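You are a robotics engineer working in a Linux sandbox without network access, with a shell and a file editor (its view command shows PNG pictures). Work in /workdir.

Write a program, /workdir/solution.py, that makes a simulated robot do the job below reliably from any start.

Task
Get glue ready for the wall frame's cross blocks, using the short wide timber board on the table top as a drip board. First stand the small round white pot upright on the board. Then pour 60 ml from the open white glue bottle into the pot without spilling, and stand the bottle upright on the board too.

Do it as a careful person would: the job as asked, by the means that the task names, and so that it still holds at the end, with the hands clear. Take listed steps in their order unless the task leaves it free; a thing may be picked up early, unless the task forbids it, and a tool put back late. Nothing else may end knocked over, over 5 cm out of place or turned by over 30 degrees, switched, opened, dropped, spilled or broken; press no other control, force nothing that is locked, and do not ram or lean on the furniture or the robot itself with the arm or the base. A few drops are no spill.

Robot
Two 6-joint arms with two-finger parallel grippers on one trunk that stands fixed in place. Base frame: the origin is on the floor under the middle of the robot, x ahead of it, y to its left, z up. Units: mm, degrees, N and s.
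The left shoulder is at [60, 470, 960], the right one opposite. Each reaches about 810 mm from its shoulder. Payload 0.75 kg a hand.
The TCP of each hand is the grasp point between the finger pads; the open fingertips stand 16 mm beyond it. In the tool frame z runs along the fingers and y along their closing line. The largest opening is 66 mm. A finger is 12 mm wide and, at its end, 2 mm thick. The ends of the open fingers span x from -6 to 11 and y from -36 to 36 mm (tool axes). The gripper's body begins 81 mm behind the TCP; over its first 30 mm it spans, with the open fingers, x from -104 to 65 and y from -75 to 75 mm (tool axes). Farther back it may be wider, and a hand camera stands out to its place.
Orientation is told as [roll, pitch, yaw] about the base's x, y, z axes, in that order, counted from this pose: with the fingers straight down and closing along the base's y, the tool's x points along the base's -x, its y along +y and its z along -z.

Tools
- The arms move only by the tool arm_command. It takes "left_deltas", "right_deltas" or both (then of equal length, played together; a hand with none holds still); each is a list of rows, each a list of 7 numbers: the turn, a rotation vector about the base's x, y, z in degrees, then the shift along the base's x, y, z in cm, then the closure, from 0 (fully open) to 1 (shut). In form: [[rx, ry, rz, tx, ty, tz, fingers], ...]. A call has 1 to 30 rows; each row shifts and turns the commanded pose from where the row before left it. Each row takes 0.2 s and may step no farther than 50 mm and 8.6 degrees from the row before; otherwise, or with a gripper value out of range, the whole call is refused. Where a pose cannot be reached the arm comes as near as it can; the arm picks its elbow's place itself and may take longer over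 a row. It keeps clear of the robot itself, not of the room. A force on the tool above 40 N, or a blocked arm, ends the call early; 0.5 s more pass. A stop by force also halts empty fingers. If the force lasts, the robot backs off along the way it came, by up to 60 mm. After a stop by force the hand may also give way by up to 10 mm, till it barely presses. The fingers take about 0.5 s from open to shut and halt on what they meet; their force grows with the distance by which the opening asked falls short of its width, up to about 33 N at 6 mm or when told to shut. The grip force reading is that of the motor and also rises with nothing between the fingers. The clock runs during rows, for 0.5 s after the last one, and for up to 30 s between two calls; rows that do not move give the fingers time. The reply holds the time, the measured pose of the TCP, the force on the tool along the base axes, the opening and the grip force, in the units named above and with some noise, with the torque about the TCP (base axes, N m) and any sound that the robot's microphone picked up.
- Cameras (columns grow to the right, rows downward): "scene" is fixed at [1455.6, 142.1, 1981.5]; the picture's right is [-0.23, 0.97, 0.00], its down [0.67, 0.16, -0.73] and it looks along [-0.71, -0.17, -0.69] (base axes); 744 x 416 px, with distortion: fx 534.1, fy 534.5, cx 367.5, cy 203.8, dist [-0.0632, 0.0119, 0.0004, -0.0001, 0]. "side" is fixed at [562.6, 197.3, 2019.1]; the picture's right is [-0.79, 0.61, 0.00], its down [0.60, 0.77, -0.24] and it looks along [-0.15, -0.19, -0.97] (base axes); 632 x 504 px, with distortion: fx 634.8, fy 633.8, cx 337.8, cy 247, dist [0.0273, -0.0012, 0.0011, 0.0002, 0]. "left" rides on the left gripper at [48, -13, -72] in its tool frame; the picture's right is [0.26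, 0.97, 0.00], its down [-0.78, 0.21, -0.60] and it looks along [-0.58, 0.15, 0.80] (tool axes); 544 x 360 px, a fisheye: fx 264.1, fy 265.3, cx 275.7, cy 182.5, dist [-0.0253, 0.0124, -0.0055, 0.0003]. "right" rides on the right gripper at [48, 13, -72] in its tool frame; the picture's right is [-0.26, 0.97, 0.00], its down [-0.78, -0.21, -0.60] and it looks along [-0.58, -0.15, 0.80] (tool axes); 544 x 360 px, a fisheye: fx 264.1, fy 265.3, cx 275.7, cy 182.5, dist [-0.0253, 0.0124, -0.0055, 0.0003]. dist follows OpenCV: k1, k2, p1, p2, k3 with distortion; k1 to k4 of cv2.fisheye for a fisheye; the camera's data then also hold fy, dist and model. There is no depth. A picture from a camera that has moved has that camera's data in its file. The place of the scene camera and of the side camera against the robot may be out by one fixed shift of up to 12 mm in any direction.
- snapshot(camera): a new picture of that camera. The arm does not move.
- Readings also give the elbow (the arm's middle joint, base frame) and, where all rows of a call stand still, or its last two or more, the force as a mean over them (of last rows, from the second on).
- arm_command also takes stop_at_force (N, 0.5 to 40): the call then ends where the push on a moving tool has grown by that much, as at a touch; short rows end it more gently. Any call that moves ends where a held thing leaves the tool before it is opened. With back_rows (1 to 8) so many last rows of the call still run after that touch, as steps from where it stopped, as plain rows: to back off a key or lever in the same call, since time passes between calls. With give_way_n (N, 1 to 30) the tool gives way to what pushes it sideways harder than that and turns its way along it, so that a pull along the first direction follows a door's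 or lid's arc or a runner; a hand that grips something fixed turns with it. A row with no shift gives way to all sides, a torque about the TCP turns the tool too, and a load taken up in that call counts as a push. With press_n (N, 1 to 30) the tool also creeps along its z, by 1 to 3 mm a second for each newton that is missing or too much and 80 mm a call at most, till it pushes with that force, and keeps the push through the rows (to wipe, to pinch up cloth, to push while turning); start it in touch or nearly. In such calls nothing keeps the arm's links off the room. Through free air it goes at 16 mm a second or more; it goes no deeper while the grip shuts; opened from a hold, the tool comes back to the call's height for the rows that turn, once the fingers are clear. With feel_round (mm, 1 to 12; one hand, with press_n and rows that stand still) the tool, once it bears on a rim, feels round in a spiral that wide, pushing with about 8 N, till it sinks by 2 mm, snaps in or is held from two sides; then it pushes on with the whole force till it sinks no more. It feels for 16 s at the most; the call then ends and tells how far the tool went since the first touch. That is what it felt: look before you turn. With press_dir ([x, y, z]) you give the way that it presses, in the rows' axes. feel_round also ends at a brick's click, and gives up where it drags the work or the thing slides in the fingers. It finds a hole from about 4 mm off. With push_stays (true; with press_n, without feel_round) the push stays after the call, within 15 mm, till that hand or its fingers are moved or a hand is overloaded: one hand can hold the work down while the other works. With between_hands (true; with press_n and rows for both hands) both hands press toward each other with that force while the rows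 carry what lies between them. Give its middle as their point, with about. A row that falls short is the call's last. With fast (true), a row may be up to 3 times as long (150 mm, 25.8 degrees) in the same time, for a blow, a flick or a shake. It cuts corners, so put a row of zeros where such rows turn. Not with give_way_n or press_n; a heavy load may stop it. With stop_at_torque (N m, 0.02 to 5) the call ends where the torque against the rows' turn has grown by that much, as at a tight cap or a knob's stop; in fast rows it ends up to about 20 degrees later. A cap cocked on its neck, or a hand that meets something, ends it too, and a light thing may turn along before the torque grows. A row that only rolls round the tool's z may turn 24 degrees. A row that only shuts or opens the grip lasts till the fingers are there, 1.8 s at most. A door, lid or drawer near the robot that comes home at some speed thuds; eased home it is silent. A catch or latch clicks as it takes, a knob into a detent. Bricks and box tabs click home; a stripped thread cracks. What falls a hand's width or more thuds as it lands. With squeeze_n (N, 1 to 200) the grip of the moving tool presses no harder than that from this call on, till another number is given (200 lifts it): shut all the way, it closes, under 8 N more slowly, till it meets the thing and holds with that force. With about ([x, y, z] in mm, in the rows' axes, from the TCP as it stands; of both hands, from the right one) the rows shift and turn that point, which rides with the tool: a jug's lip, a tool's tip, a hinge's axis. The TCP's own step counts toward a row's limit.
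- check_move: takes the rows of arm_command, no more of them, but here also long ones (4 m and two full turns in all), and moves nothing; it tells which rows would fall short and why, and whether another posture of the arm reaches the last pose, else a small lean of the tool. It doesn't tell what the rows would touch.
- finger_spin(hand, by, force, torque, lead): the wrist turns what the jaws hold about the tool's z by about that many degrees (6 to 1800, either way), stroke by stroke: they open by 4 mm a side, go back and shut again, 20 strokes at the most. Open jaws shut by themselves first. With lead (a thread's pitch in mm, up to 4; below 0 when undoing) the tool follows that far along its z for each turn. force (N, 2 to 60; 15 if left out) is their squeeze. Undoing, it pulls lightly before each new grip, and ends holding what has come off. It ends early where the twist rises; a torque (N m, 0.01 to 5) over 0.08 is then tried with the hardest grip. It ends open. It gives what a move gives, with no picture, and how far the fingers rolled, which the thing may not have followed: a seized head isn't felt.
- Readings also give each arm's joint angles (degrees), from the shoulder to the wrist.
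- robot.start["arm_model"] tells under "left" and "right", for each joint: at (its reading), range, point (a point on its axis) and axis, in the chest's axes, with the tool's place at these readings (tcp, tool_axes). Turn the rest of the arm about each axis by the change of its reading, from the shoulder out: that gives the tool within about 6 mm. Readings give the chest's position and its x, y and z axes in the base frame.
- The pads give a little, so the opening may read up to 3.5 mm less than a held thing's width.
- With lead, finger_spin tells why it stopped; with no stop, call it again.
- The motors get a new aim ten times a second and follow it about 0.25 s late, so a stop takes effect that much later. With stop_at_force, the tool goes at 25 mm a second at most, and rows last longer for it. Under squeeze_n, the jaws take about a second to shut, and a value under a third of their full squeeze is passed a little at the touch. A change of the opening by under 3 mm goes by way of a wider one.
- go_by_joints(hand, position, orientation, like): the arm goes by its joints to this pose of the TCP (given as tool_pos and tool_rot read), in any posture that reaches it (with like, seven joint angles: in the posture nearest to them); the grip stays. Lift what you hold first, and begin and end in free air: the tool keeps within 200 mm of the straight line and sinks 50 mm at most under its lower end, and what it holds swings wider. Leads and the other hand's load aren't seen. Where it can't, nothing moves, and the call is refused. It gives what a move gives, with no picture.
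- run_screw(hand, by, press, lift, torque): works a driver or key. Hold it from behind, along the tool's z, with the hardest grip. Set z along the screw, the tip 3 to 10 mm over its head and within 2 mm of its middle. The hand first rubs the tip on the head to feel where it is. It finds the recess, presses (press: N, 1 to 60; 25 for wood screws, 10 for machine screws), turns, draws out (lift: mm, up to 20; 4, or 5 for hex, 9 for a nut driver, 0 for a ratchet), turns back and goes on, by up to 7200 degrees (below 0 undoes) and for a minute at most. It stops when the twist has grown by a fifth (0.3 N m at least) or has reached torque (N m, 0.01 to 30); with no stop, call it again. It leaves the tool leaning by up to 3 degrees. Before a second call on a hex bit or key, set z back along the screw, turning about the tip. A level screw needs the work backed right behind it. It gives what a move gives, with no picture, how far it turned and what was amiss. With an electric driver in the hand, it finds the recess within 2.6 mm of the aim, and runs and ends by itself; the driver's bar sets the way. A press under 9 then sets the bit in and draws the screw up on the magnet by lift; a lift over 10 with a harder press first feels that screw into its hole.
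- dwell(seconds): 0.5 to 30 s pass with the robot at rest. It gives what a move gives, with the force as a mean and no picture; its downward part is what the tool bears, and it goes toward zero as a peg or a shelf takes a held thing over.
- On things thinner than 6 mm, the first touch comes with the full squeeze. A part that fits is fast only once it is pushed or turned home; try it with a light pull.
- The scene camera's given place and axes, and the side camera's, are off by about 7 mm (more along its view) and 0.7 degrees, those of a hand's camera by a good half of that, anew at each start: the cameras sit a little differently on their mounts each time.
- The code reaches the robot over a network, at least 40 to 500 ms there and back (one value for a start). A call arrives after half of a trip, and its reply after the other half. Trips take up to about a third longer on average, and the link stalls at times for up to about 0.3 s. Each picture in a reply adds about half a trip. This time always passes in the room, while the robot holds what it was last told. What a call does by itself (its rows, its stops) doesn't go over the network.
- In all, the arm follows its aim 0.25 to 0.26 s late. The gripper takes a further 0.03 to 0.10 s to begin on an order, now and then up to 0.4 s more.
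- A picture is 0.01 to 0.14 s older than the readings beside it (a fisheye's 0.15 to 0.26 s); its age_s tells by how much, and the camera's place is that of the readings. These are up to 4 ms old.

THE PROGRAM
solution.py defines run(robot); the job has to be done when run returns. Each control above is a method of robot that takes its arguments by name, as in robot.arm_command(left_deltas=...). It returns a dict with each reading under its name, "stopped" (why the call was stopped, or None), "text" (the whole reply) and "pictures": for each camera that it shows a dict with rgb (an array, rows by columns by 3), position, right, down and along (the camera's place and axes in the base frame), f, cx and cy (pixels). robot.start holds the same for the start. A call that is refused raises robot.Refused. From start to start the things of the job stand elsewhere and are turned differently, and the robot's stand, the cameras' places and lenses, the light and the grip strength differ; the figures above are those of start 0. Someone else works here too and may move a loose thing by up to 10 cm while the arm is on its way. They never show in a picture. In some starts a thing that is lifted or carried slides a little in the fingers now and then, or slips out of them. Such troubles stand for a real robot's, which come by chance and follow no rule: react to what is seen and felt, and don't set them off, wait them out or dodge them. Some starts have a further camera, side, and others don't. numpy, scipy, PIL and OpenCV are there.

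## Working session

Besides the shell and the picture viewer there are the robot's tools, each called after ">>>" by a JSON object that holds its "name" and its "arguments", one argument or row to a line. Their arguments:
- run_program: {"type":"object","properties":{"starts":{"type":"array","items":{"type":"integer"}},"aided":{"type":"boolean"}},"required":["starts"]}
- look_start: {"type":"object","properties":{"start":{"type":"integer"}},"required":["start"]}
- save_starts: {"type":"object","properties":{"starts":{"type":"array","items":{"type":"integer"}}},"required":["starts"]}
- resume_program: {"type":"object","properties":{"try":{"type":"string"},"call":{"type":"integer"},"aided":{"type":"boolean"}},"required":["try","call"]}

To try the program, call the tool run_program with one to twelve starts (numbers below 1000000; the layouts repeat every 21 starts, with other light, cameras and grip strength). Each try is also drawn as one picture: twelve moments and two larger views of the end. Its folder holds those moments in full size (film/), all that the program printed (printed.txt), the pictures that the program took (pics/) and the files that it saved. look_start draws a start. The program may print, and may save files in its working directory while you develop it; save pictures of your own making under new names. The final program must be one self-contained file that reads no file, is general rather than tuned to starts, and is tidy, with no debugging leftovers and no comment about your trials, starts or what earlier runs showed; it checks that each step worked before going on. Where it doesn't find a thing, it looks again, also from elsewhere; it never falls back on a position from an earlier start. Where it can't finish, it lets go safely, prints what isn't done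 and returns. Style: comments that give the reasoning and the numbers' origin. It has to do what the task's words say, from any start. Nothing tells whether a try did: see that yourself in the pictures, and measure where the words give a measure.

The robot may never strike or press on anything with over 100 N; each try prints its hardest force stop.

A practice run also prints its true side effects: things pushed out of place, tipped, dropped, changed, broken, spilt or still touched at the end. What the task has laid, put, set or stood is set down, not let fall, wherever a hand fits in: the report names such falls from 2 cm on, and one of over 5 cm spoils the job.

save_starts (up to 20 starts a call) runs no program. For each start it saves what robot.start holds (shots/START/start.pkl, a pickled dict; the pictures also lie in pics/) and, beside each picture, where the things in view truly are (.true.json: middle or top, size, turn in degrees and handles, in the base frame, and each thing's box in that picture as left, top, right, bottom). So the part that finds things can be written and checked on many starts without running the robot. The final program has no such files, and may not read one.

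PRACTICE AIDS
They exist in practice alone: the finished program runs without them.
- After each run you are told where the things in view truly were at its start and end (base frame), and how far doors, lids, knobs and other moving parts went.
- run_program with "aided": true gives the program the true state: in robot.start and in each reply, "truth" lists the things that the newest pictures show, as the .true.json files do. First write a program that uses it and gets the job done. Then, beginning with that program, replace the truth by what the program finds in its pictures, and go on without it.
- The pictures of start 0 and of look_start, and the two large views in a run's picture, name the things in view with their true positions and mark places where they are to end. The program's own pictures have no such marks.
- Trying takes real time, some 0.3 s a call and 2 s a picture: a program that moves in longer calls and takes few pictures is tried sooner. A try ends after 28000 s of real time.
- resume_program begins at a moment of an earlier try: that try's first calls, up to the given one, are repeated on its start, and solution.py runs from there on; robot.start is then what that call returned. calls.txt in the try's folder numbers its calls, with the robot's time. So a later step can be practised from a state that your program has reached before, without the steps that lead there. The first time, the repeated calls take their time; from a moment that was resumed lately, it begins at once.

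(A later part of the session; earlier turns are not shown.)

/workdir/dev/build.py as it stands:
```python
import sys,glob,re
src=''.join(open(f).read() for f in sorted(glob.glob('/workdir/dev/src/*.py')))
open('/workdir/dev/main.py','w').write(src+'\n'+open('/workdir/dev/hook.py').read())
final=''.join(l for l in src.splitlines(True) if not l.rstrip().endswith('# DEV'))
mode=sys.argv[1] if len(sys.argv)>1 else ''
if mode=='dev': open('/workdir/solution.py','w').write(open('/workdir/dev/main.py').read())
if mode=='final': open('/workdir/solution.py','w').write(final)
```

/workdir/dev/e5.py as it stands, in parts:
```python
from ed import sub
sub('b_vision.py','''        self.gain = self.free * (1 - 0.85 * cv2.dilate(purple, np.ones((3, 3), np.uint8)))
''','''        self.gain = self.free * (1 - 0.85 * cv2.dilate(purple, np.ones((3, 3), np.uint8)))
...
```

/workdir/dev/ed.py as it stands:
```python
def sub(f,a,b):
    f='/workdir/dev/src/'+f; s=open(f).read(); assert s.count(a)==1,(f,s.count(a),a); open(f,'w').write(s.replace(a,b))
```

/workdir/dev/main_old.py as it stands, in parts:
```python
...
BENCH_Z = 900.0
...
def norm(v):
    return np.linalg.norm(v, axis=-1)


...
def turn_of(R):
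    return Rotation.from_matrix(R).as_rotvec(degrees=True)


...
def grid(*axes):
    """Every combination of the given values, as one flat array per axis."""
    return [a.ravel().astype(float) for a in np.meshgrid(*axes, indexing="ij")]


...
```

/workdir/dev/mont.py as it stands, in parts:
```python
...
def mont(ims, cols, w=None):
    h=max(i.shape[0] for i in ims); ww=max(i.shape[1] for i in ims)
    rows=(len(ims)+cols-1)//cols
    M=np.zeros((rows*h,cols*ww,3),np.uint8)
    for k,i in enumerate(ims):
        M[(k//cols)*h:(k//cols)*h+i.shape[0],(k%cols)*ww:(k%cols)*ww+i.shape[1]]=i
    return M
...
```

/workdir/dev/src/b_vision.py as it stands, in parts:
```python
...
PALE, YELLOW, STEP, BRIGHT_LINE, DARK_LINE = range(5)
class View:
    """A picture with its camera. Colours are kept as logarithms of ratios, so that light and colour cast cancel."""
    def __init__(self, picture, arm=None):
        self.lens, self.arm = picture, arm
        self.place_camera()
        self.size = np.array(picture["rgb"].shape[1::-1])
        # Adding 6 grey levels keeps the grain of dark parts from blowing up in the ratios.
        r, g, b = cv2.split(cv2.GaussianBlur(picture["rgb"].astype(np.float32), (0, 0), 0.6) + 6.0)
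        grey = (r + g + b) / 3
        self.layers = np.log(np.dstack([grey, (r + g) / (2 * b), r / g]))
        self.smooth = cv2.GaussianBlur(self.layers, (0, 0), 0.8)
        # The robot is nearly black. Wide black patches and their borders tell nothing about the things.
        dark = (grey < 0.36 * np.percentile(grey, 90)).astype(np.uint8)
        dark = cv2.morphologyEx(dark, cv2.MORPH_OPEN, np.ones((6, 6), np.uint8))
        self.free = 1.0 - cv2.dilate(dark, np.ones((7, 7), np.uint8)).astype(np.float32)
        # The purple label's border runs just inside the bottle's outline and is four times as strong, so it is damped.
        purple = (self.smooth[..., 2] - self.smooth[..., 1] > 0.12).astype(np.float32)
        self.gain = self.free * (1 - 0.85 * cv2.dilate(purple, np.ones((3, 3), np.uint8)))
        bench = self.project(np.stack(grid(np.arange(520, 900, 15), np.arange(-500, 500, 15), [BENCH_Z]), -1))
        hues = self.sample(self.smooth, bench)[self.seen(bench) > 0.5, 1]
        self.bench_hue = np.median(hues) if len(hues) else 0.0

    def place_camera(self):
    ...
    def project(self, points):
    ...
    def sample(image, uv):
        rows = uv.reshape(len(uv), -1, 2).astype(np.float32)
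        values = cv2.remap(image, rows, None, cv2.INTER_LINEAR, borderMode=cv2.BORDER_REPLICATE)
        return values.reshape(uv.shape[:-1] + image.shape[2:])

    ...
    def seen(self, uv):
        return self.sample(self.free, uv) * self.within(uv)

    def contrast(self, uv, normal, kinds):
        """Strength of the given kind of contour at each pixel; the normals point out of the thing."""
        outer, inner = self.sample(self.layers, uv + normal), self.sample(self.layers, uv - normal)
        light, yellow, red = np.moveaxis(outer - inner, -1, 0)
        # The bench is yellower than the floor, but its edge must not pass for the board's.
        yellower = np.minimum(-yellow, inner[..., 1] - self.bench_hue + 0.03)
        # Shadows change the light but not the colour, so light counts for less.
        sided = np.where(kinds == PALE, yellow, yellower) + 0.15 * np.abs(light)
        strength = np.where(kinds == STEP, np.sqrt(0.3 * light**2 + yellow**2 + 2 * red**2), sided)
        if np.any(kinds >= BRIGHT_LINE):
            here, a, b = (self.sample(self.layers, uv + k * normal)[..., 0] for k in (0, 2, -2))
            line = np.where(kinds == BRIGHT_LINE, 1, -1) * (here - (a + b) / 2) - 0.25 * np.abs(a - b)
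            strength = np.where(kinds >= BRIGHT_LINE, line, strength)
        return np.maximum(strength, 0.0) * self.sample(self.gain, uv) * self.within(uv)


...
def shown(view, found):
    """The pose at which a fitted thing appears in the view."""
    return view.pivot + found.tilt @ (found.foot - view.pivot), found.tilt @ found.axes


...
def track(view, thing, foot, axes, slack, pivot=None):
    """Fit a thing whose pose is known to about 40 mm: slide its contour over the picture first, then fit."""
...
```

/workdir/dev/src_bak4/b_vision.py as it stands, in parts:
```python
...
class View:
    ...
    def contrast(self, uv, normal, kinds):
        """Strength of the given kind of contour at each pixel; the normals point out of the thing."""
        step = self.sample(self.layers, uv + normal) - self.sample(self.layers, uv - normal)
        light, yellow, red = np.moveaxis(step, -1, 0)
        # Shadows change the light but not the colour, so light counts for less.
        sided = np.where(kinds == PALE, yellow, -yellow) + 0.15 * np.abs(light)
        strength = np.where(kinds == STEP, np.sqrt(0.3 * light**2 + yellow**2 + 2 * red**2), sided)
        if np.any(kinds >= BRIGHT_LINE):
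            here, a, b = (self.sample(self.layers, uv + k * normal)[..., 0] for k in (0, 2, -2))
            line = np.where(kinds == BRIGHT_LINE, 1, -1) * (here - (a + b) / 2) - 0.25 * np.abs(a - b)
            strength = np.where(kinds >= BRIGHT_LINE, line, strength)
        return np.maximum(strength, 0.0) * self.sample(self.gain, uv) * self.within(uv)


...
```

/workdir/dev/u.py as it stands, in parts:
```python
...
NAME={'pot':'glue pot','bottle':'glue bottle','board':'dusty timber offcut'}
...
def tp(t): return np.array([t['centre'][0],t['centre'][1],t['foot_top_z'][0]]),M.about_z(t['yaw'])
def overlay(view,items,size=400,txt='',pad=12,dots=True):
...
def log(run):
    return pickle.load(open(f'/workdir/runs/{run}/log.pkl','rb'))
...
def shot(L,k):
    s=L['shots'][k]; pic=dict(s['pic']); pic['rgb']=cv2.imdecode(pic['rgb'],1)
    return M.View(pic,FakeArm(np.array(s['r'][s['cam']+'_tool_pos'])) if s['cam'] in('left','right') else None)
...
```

View /workdir/dev/v.png

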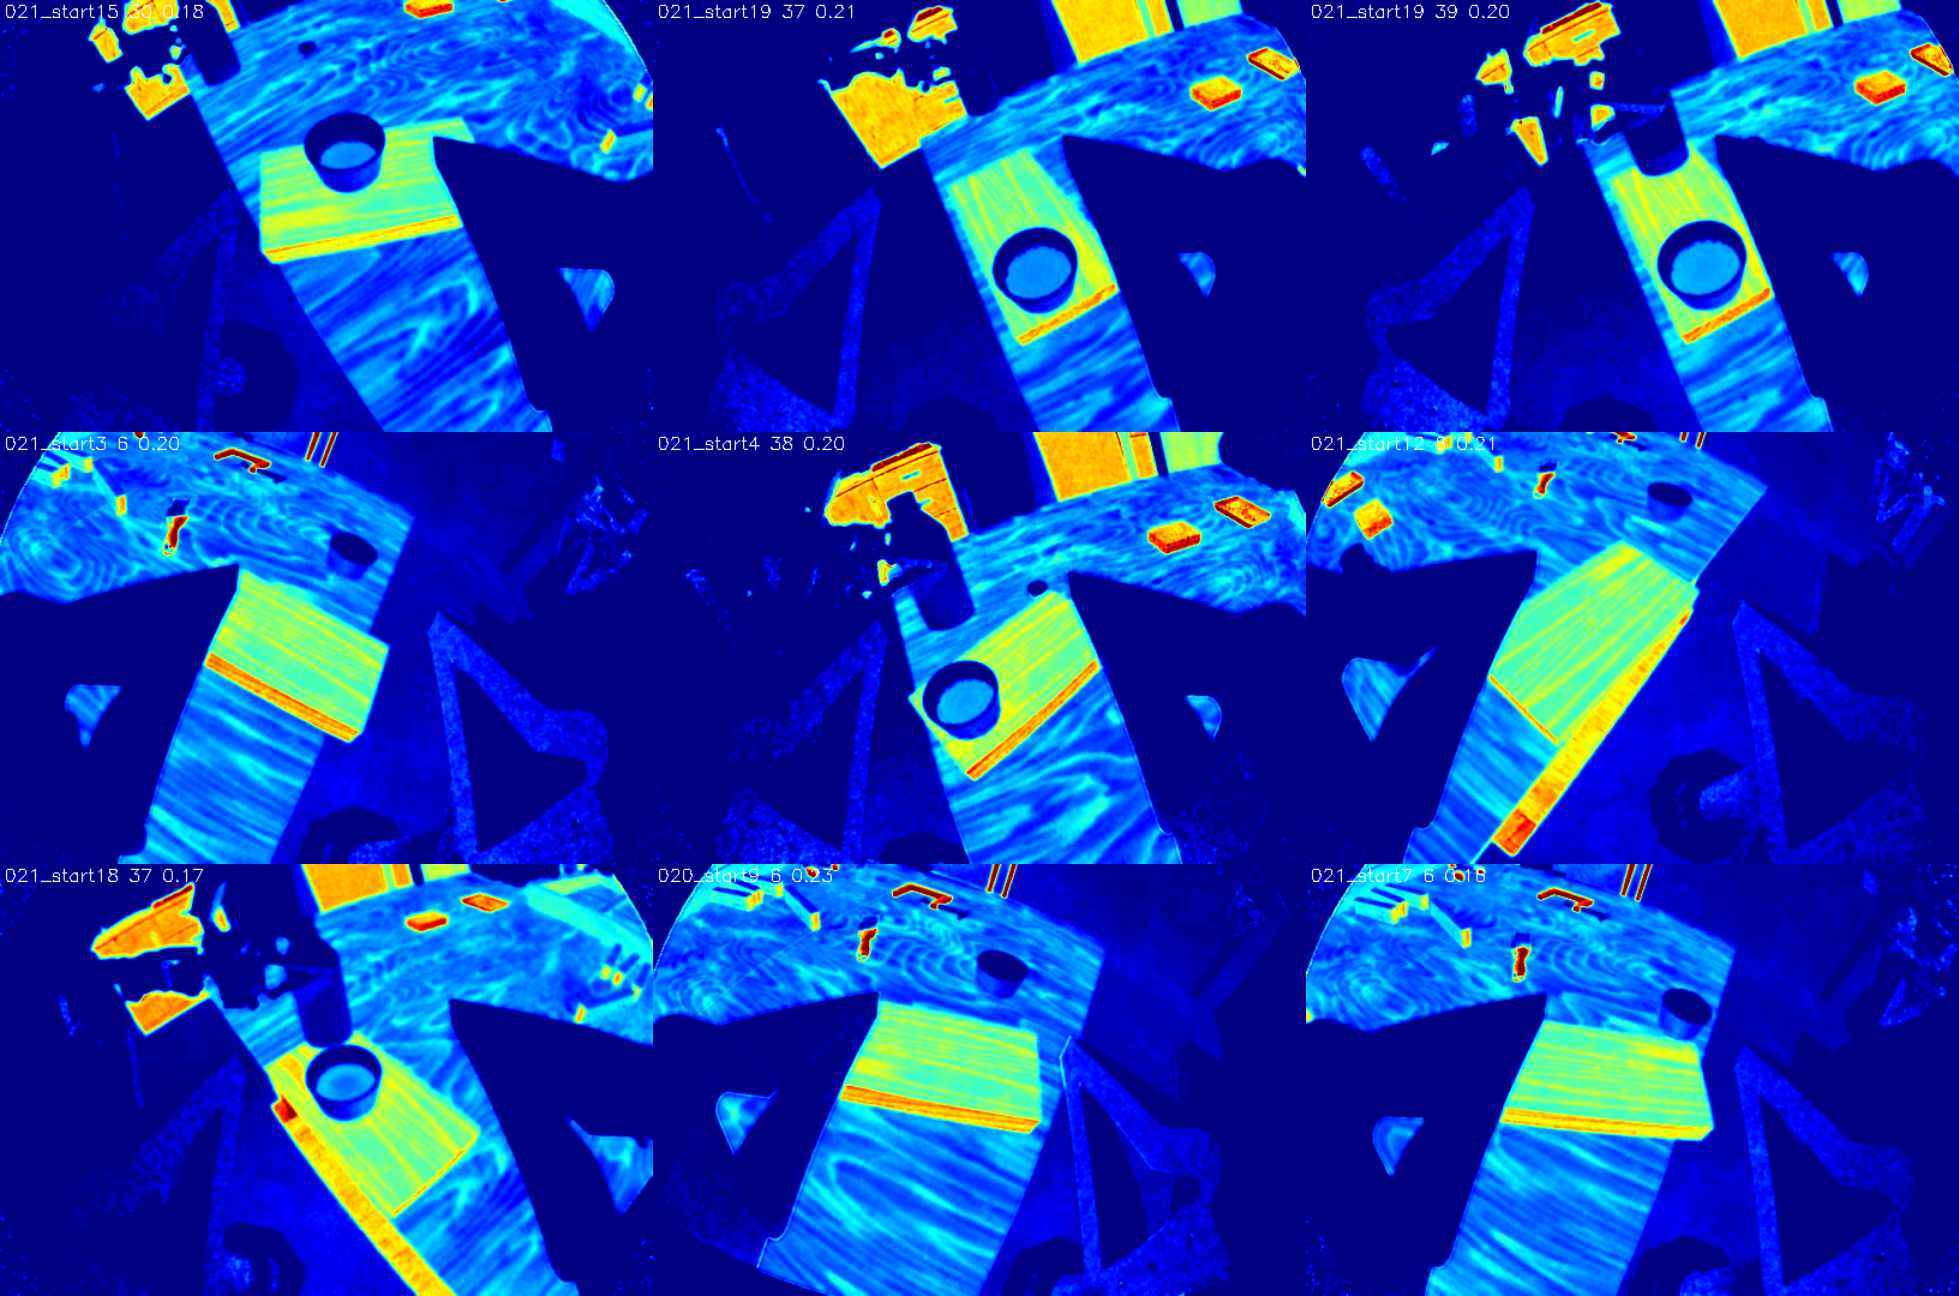

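```bash
cd /workdir/dev; cat > e6.py <<'E'
from ed import sub
sub('b_vision.py','''        bench = self.project(np.stack(grid(np.arange(520, 900, 15), np.arange(-500, 500, 15), [BENCH_Z]), -1))
        hues = self.sample(self.smooth, bench)[self.seen(bench) > 0.5, 1]
        self.bench_hue = np.median(hues) if len(hues) else 0.0
''','''        # The bench's grain stays within 0.07 of its mean hue, and the board lies 0.13 to 0.22 over it. Cut to the span
        # between the two, the hue shows neither the grain nor the bench's own edge.
        bench = self.project(np.stack(grid(np.arange(520, 900, 15), np.arange(-500, 500, 15), [BENCH_Z]), -1))
        hues = np.append(self.sample(self.smooth, bench)[self.seen(bench) > 0.5, 1], 0.2)
        self.timber = np.clip(self.layers[..., 1] - float(np.median(hues)), 0.02, 0.17)
''')
sub('b_vision.py','''        outer, inner = self.sample(self.layers, uv + normal), self.sample(self.layers, uv - normal)
        light, yellow, red = np.moveaxis(outer - inner, -1, 0)
        # The bench is yellower than the floor, but its edge must not pass for the board's.
        yellower = np.minimum(-yellow, inner[..., 1] - self.bench_hue + 0.03)
        # Shadows change the light but not the colour, so light counts for less.
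        sided = np.where(kinds == PALE, yellow, yellower) + 0.15 * np.abs(light)
        strength = np.where(kinds == STEP, np.sqrt(0.3 * light**2 + yellow**2 + 2 * red**2), sided)
''','''        step = self.sample(self.layers, uv + normal) - self.sample(self.layers, uv - normal)
        light, yellow, red = np.moveaxis(step, -1, 0)
        # Shadows change the light but not the colour, so light counts for less.
        strength = np.where(kinds == PALE, yellow + 0.15 * np.abs(light), np.sqrt(0.3 * light**2 + yellow**2 + 2 * red**2))
        if np.any(kinds == YELLOW):
            timber = self.sample(self.timber, uv - normal) - self.sample(self.timber, uv + normal)
            strength = np.where(kinds == YELLOW, timber * (1.5 + np.minimum(np.abs(light), 0.5)), strength)
''')
E
python3 e6.py; python3 build.py
cat > reg2.py <<'E'
# board fits from the raw view against the pot's own fit in the same picture
from u import *
import main_old as O
rng=np.random.default_rng(0)
ims=[]
for run in sys.argv[2:]:
    L=log(run); done=set()
    for e in L['trace']:
        if e[0]!='fit' or e[3]!='board': continue
        k=e[1]; s=L['shots'][k]
        key=(s['cam'],tuple(np.round(np.array(s['r'][s['cam']+'_tool_pos'])/10)))
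        if key in done: continue
        done.add(key)
        p,R=tp(s['truth'][NAME['board']]); v=shot(L,k); vo=O.View(v.lens,v.arm)
        out=[]
        for X,vv in ((M,v),(O,vo)):
            fs=[X.track(vv,X.BOARD,p+d,R,(15,15,10,4,4,6)) for d in ([10,-8,0],[-10,10,0])]
            P=[X.shown(vv,f) for f in fs]
            pp,_=tp(s['truth'][NAME['pot']]); dz=np.nan
            if s['truth'][NAME['pot']]['tilt']<2 and pp[2]==938:
                Pp=P[0][0]+P[0][1]@R.T@(pp-p)      # where the pot should show
                g=X.track(vv,X.POT,Pp,P[0][1],(15,15,15,1,1,1)); dz=(X.shown(vv,g)[0]-Pp)
            out.append('q %.2f %.2f d %4.1f %s %s pot %s'%(fs[0].quality,fs[1].quality,M.norm(P[0][0]-P[1][0]),fs[0].foot-p,M.turn_of(fs[0].tilt)[:2],dz))
            if X is M: ims.append(overlay(v,[(M.BOARD,*P[0])],400,'%s %d'%(run,k)))
        print(run,k,'%-85s'%out[0],'| old',out[1],flush=True)
cv2.imwrite(sys.argv[1],mont(ims,5))
E
(python3 reg2.py v.png 021_start15 021_start19 021_start3 021_start4 021_start12 > r1.txt &  python3 reg2.py w.png 021_start18 021_start20 021_start7 020_start9 020_start6 020_start14 020_start2 020_start13 > r2.txt; wait); cat r1.txt r2.txt
```

```text
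021_start15 6 q 0.47 0.47 d  0.7 [ -5.8  -2.6 -17.4] [-1.1  2.8] pot nan                            | old q 0.42 0.43 d  1.8 [  0.6  -1.1 -15.9] [-1.4  4.3] pot nan
021_start15 30 q 0.41 0.41 d  1.5 [ 12.6 -11.7  -2.1] [ 7.6 -2.7] pot [  2.5 -23.4  27. ]            | old q 0.42 0.41 d  1.3 [ 11.9 -10.7  -1.4] [ 7.4 -2.7] pot [  3.1 -23.7  26.8]
021_start15 38 q 0.40 0.40 d  3.1 [ 13.3 -12.9  -1.9] [ 7.6 -2.5] pot [  1.6 -23.1  26.9]            | old q 0.40 0.40 d  1.5 [ 12.3 -11.7  -1.9] [ 7.5 -2.5] pot [  2.5 -23.9  27.2]
021_start19 6 q 0.52 0.52 d  0.1 [-7.4 -6.7 -2.2] [-2.8 -0.6] pot nan                               | old q 0.49 0.49 d  0.1 [-8.4 -6.1 -3. ] [-3.  -0.8] pot nan
021_start19 11 q 0.48 0.48 d  0.3 [-8.  -6.2 -3.6] [-3.  -0.8] pot nan                               | old q 0.45 0.45 d  0.1 [-8.3 -5.8 -3.5] [-3.1 -0.9] pot nan
021_start19 33 q 0.38 0.38 d  2.1 [-1.8 10.7 -9.3] [-2.7 -1.3] pot [-2.1  0.4  0.4]                  | old q 0.34 0.35 d 21.2 [ 4.3  5.4 -9.8] [-1.4  0.1] pot [-3.3  1.  -0.8]
021_start19 37 q 0.36 0.37 d  0.9 [-3.6 12.2 -9.2] [-2.9 -1.7] pot [-1.9  0.2  0.8]                  | old q 0.31 0.34 d 29.2 [-16.5  -7.3   5.8] [ 0.1 -2. ] pot [ 11.4   7.3 -18.9]
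021_start19 38 q 0.31 0.35 d  4.4 [ 0.1  8.3 -7.9] [-2.  -0.3] pot [-2.5  1.2 -0.5]                  | old q 0.29 0.31 d  0.8 [-15.6  -6.2   5.4] [ 0.2 -1.2] pot [ 11.9   7.2 -17.8]
021_start19 39 q 0.30 0.33 d  5.9 [ 1.   7.6 -6.4] [-2.1  0. ] pot [-2.6  1.6 -1.9]                  | old q 0.31 0.32 d  1.0 [-15.1  -5.9   5.7] [ 0.  -0.9] pot [ 12.2   7.2 -18.1]
021_start19 40 q 0.31 0.33 d  3.2 [ 1.1  8.1 -6.9] [-2.2 -0.1] pot [-2.5  1.6 -1.4]                  | old q 0.29 0.30 d 28.4 [-14.5  -6.5   6.3] [ 0.1 -0.8] pot [ 12.5   7.4 -18.4]
021_start3 6 q 0.49 0.49 d  0.1 [ -9.9 -10.2 -15.6] [ 0.9 -3.6] pot nan                            | old q 0.47 0.49 d  0.6 [ -5.5  -9.  -16.3] [ 0.4 -2.3] pot nan
021_start3 11 q 0.48 0.48 d  0.4 [-10.  -10.2 -16.2] [ 0.9 -3.6] pot nan                            | old q 0.47 0.47 d  2.4 [ -5.8  -8.6 -16.9] [ 0.4 -2.5] pot nan
021_start3 13 q 0.48 0.50 d  0.3 [ -9.4  -9.8 -15.8] [ 0.8 -3.5] pot [-0.1  4.3  8.3]               | old q 0.48 0.48 d  0.9 [ -6.3  -8.3 -16.3] [ 0.4 -2.6] pot [0.2 4.5 8.5]
021_start3 27 q 0.48 0.48 d  2.4 [  4.7 -10.7   3. ] [ 2.7 -1.3] pot [-1.3 -2.6  5.1]               | old q 0.48 0.48 d  1.9 [  4.  -13.6   2.3] [ 3.4 -1.2] pot [ 0.1 -2.2  3.9]
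021_start4 6 q 0.53 0.54 d  0.3 [  7.1  -4.3 -11.5] [-0.  -3.8] pot nan                            | old q 0.50 0.50 d  0.3 [  8.1  -2.3 -14. ] [-0.8 -3.5] pot nan
021_start4 38 q 0.46 0.49 d  2.5 [ -9.4  17.4 -17.9] [-2.5  3.5] pot [-0.9 -1.3  1.5]               | old q 0.42 0.47 d  9.1 [ -0.5  12.  -12.1] [-1.7  5.2] pot [-4.   1.5 -7.1]
021_start4 40 q 0.43 0.44 d  7.9 [-12.2  -7.2   2.7] [0.5 1.8] pot [ -5.3   9.6 -25.9]              | old q 0.43 0.44 d  7.6 [-5.8 -5.3  1. ] [0.4 3.5] pot [ -5.5   9.  -24.8]
021_start12 6 q 0.38 0.38 d  0.5 [15.1 15.3  8.2] [-5.7 -0.6] pot nan                               | old q 0.36 0.36 d  0.8 [14.5 15.9  7.2] [-5.9 -0.7] pot nan
021_start12 11 q 0.34 0.34 d  0.5 [12.2 12.5  6.2] [-5.  -1.3] pot nan                               | old q 0.34 0.34 d  0.5 [13.1 14.7  7.2] [-5.6 -0.9] pot nan
021_start12 33 q 0.39 0.39 d  0.6 [-4.6  5.3 -5.9] [0.9 0.4] pot [-2.7 -2.1  7.2]                    | old q 0.38 0.39 d  0.5 [-3.7  1.9 -5.8] [1.6 0.8] pot [-2.3 -1.4  5.3]
021_start18 6 q 0.47 0.48 d  0.9 [-1.7 -0.6 -8.3] [-0.2 -3.2] pot nan                               | old q 0.47 0.48 d  1.5 [-3.2  0.  -7.5] [-0.3 -3.3] pot nan
021_start18 11 q 0.44 0.45 d  0.9 [-2.2 -0.8 -8.4] [-0.1 -3.2] pot nan                               | old q 0.43 0.44 d  1.0 [-2.   1.1 -7.4] [-0.4 -2.9] pot nan
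021_start18 36 q 0.33 0.33 d  0.2 [-3.1 -1.3 -5.8] [1.3 4.4] pot [-1.1 -3.   6.8]                    | old q 0.30 0.29 d  0.2 [-4.3 -2.3 -7.4] [1.6 4.1] pot [-1.  -3.2  7.2]
021_start18 38 q 0.33 0.33 d  0.2 [-2.8 -1.1 -6.2] [1.3 4.4] pot [-1.2 -3.   7.1]                    | old q 0.30 0.30 d  0.5 [-4.1 -2.4 -7.8] [1.7 4.1] pot [-1.1 -3.1  7.1]
021_start20 6 q 0.49 0.49 d  0.2 [  0.3   0.2 -10. ] [-3.7 -0.9] pot nan                            | old q 0.46 0.46 d  0.2 [  0.3   1.4 -12.6] [-4.3 -0.9] pot nan
021_start20 36 q 0.46 0.46 d  0.3 [  3.4 -10.    2.1] [3.4 2.5] pot [ 0.3 -4.   8.7]                 | old q 0.41 0.41 d  0.3 [  1.1 -12.3   0.2] [4. 2.] pot [ 1.1 -4.1  9.4]
021_start20 37 q 0.41 0.41 d  0.1 [  0.8 -10.8   1.8] [3.5 1.9] pot [ 0.9 -3.5  8.2]                 | old q 0.38 0.38 d  0.2 [  0.9 -12.1  -0.4] [3.9 2. ] pot [ 1.3 -4.1  9.4]
021_start20 39 q 0.42 0.42 d  0.1 [  2.2 -10.5   2.7] [3.4 2.2] pot [ 0.3 -3.4  7.9]                 | old q 0.38 0.38 d  0.3 [  0.6 -12.5  -1. ] [4.1 2. ] pot [ 1.3 -4.2  9.9]
021_start7 6 q 0.53 0.53 d  0.4 [  5.9  -3.4 -16.1] [-0.  -0.3] pot nan                            | old q 0.53 0.52 d  1.0 [  3.2  -3.7 -17.9] [-0.4 -0.5] pot nan
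021_start7 11 q 0.51 0.51 d  1.1 [ -1.8  -7.  -16.8] [ 0.7 -1.3] pot nan                            | old q 0.51 0.51 d  1.3 [ -1.9  -6.2 -18.2] [ 0.3 -1.1] pot nan
021_start7 13 q 0.52 0.52 d  0.9 [  0.3  -5.5 -17.3] [ 0.5 -0.9] pot [-1.1  4.5  8.2]               | old q 0.51 0.51 d  0.9 [ -0.1  -4.6 -18.7] [ 0.1 -0.7] pot [0.3 5.3 8.6]
021_start7 33 q 0.45 0.44 d  0.4 [  5.4 -11.1   5.1] [5.2 0.1] pot [-0.8 -3.9  7.4]                 | old q 0.42 0.42 d  0.3 [  7.8 -11.4   7.5] [5.2 0.8] pot [-0.7 -3.2  5.6]
020_start9 6 q 0.51 0.50 d  0.5 [ 10.7  -3.7 -10.2] [-2.3 -0.2] pot nan                            | old q 0.47 0.45 d  3.9 [ 11.8  -1.4 -12.8] [-3.1 -0. ] pot nan
020_start9 11 q 0.48 0.48 d  0.6 [ 10.6  -3.1 -11.9] [-2.3 -0.1] pot nan                            | old q 0.46 0.44 d 15.8 [  9.8  -2.6 -14.3] [-2.7 -0.3] pot nan
020_start9 13 q 0.47 0.47 d  1.1 [ 11.8  -1.8 -13.1] [-2.8  0.2] pot [1.1 7.2 9. ]                  | old q 0.45 0.41 d 14.7 [ 10.6  -1.2 -14.4] [-3.  -0.2] pot [1.1 7.5 9.4]
020_start9 32 q 0.43 0.43 d  0.5 [ -1.6  11.5 -14.3] [-1.5 -0.7] pot [-0.7 -1.9  7.5]               | old q 0.39 0.40 d  1.6 [  0.1   8.1 -15.3] [-0.7 -0.2] pot [-0.7 -1.6  6.2]
020_start9 35 q 0.41 0.42 d  0.8 [ -0.2  10.8 -14.5] [-1.3 -0.4] pot [-0.8 -1.6  6.6]               | old q 0.38 0.39 d  1.4 [  0.9   7.6 -14.6] [-0.7 -0.1] pot [-0.7 -1.   4.8]
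020_start6 6 q 0.52 0.52 d  0.9 [7.8 4.3 1.7] [-2.2 -0.3] pot nan                                  | old q 0.51 0.50 d 21.9 [ 10.8 -11.4 -13.6] [-1.1  1.9] pot nan
020_start6 17 q 0.51 0.52 d  1.1 [5.5 5.  0.3] [-1.8 -0.8] pot nan                                  | old q 0.51 0.51 d  1.7 [ 7.   5.9 -3.6] [-2.5 -0.4] pot nan
020_start6 38 q 0.44 0.44 d  1.2 [  2.4 -15.6  -7. ] [1.9 2.6] pot [ 0.6 -4.   8.7]                 | old q 0.41 0.41 d  1.0 [  1.8 -18.  -12.3] [2.8 2.3] pot [ 0.5 -5.3 11.2]
020_start6 39 q 0.41 0.41 d  3.2 [  6.6 -15.1  -4.8] [2.  3.8] pot [-0.1 -3.4  6.3]                 | old q 0.39 0.39 d  1.7 [  5.3 -16.9 -10.9] [2.8 3.4] pot [ 0.1 -5.1  9.6]
020_start14 6 q 0.46 0.46 d  0.4 [-4.8 -9.8 -9.9] [0.9 0.5] pot nan                                 | old q 0.42 0.42 d  0.5 [ -5.   -8.2 -10.4] [0.5 0.4] pot nan
020_start14 11 q 0.46 0.46 d  0.4 [-5.8 -9.  -7.8] [0.9 0.4] pot nan                                 | old q 0.42 0.42 d  0.7 [-3.9 -6.  -8.6] [0.1 0.9] pot nan
020_start14 34 q 0.51 0.51 d  0.4 [  3.6 -12.7   1.6] [ 0.5 -1.9] pot [-1.  -2.2  5.3]               | old q 0.49 0.48 d  0.4 [  2.8 -14.1  -1.4] [ 1.  -2.1] pot [-1.2 -2.7  6.3]
020_start2 6 q 0.46 0.46 d  0.2 [-2.3  2.4 -4. ] [-2.4 -0.3] pot nan                               | old q 0.42 0.42 d  0.8 [-4.6  3.  -5.3] [-2.6 -0.8] pot nan
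020_start2 11 q 0.45 0.45 d  0.3 [-1.3  4.8 -3.8] [-2.8 -0. ] pot nan                               | old q 0.42 0.43 d  0.8 [-3.5  6.3 -4.6] [-3.2 -0.5] pot nan
020_start2 37 q 0.34 0.41 d  6.1 [-4.7  9.2 -8.8] [-5.6 -0.8] pot [-4.6 -1.9  3.8]                  | old q 0.35 0.37 d  2.5 [ -7.1   7.2 -12.1] [-4.9 -1.4] pot [-4.6 -2.1  4.6]
020_start13 6 q 0.48 0.48 d  4.0 [ 13.2   8.9 -11.3] [-3.4 -0.1] pot nan                            | old q 0.47 0.46 d  2.9 [ 12.7  11.  -13.8] [-4.2  0.1] pot nan
020_start13 11 q 0.47 0.47 d  0.5 [  1.8   4.5 -13.3] [-1.9 -1.6] pot nan                            | old q 0.46 0.46 d  1.3 [  3.3   5.9 -16.1] [-2.6 -0.9] pot nan
020_start13 35 q 0.48 0.48 d  0.2 [ -1.4   7.3 -12.4] [-0.8  0.6] pot [-0.3 -2.6  6.2]               | old q 0.46 0.46 d  0.2 [  1.6   5.3 -13.6] [-0.2  1.4] pot [-0.4 -2.7  6. ]
020_start13 39 q 0.47 0.47 d  0.6 [  0.1   9.3 -12.2] [-0.5  0.9] pot [-0.  -2.6  5.9]               | old q 0.45 0.45 d  0.4 [  2.6   7.1 -12.9] [0.  1.6] pot [ 0.2 -2.3  4.8]
020_start13 40 q 0.47 0.48 d  0.5 [ -2.8  10.4 -11.4] [-1.   0.5] pot [-0.2 -2.7  6.3]               | old q 0.46 0.46 d  0.4 [ -0.1   8.  -12.5] [-0.4  1.3] pot [ 0.1 -2.5  5.5]
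020_start13 41 q 0.45 0.45 d  0.5 [ -2.3   8.4 -10.5] [-1.1  0.4] pot [ 0.1 -2.3  5.6]               | old q 0.42 0.44 d  3.5 [ 5.3  3.1 -8.4] [0.  2.1] pot [-1.  -0.8  0.8]
```

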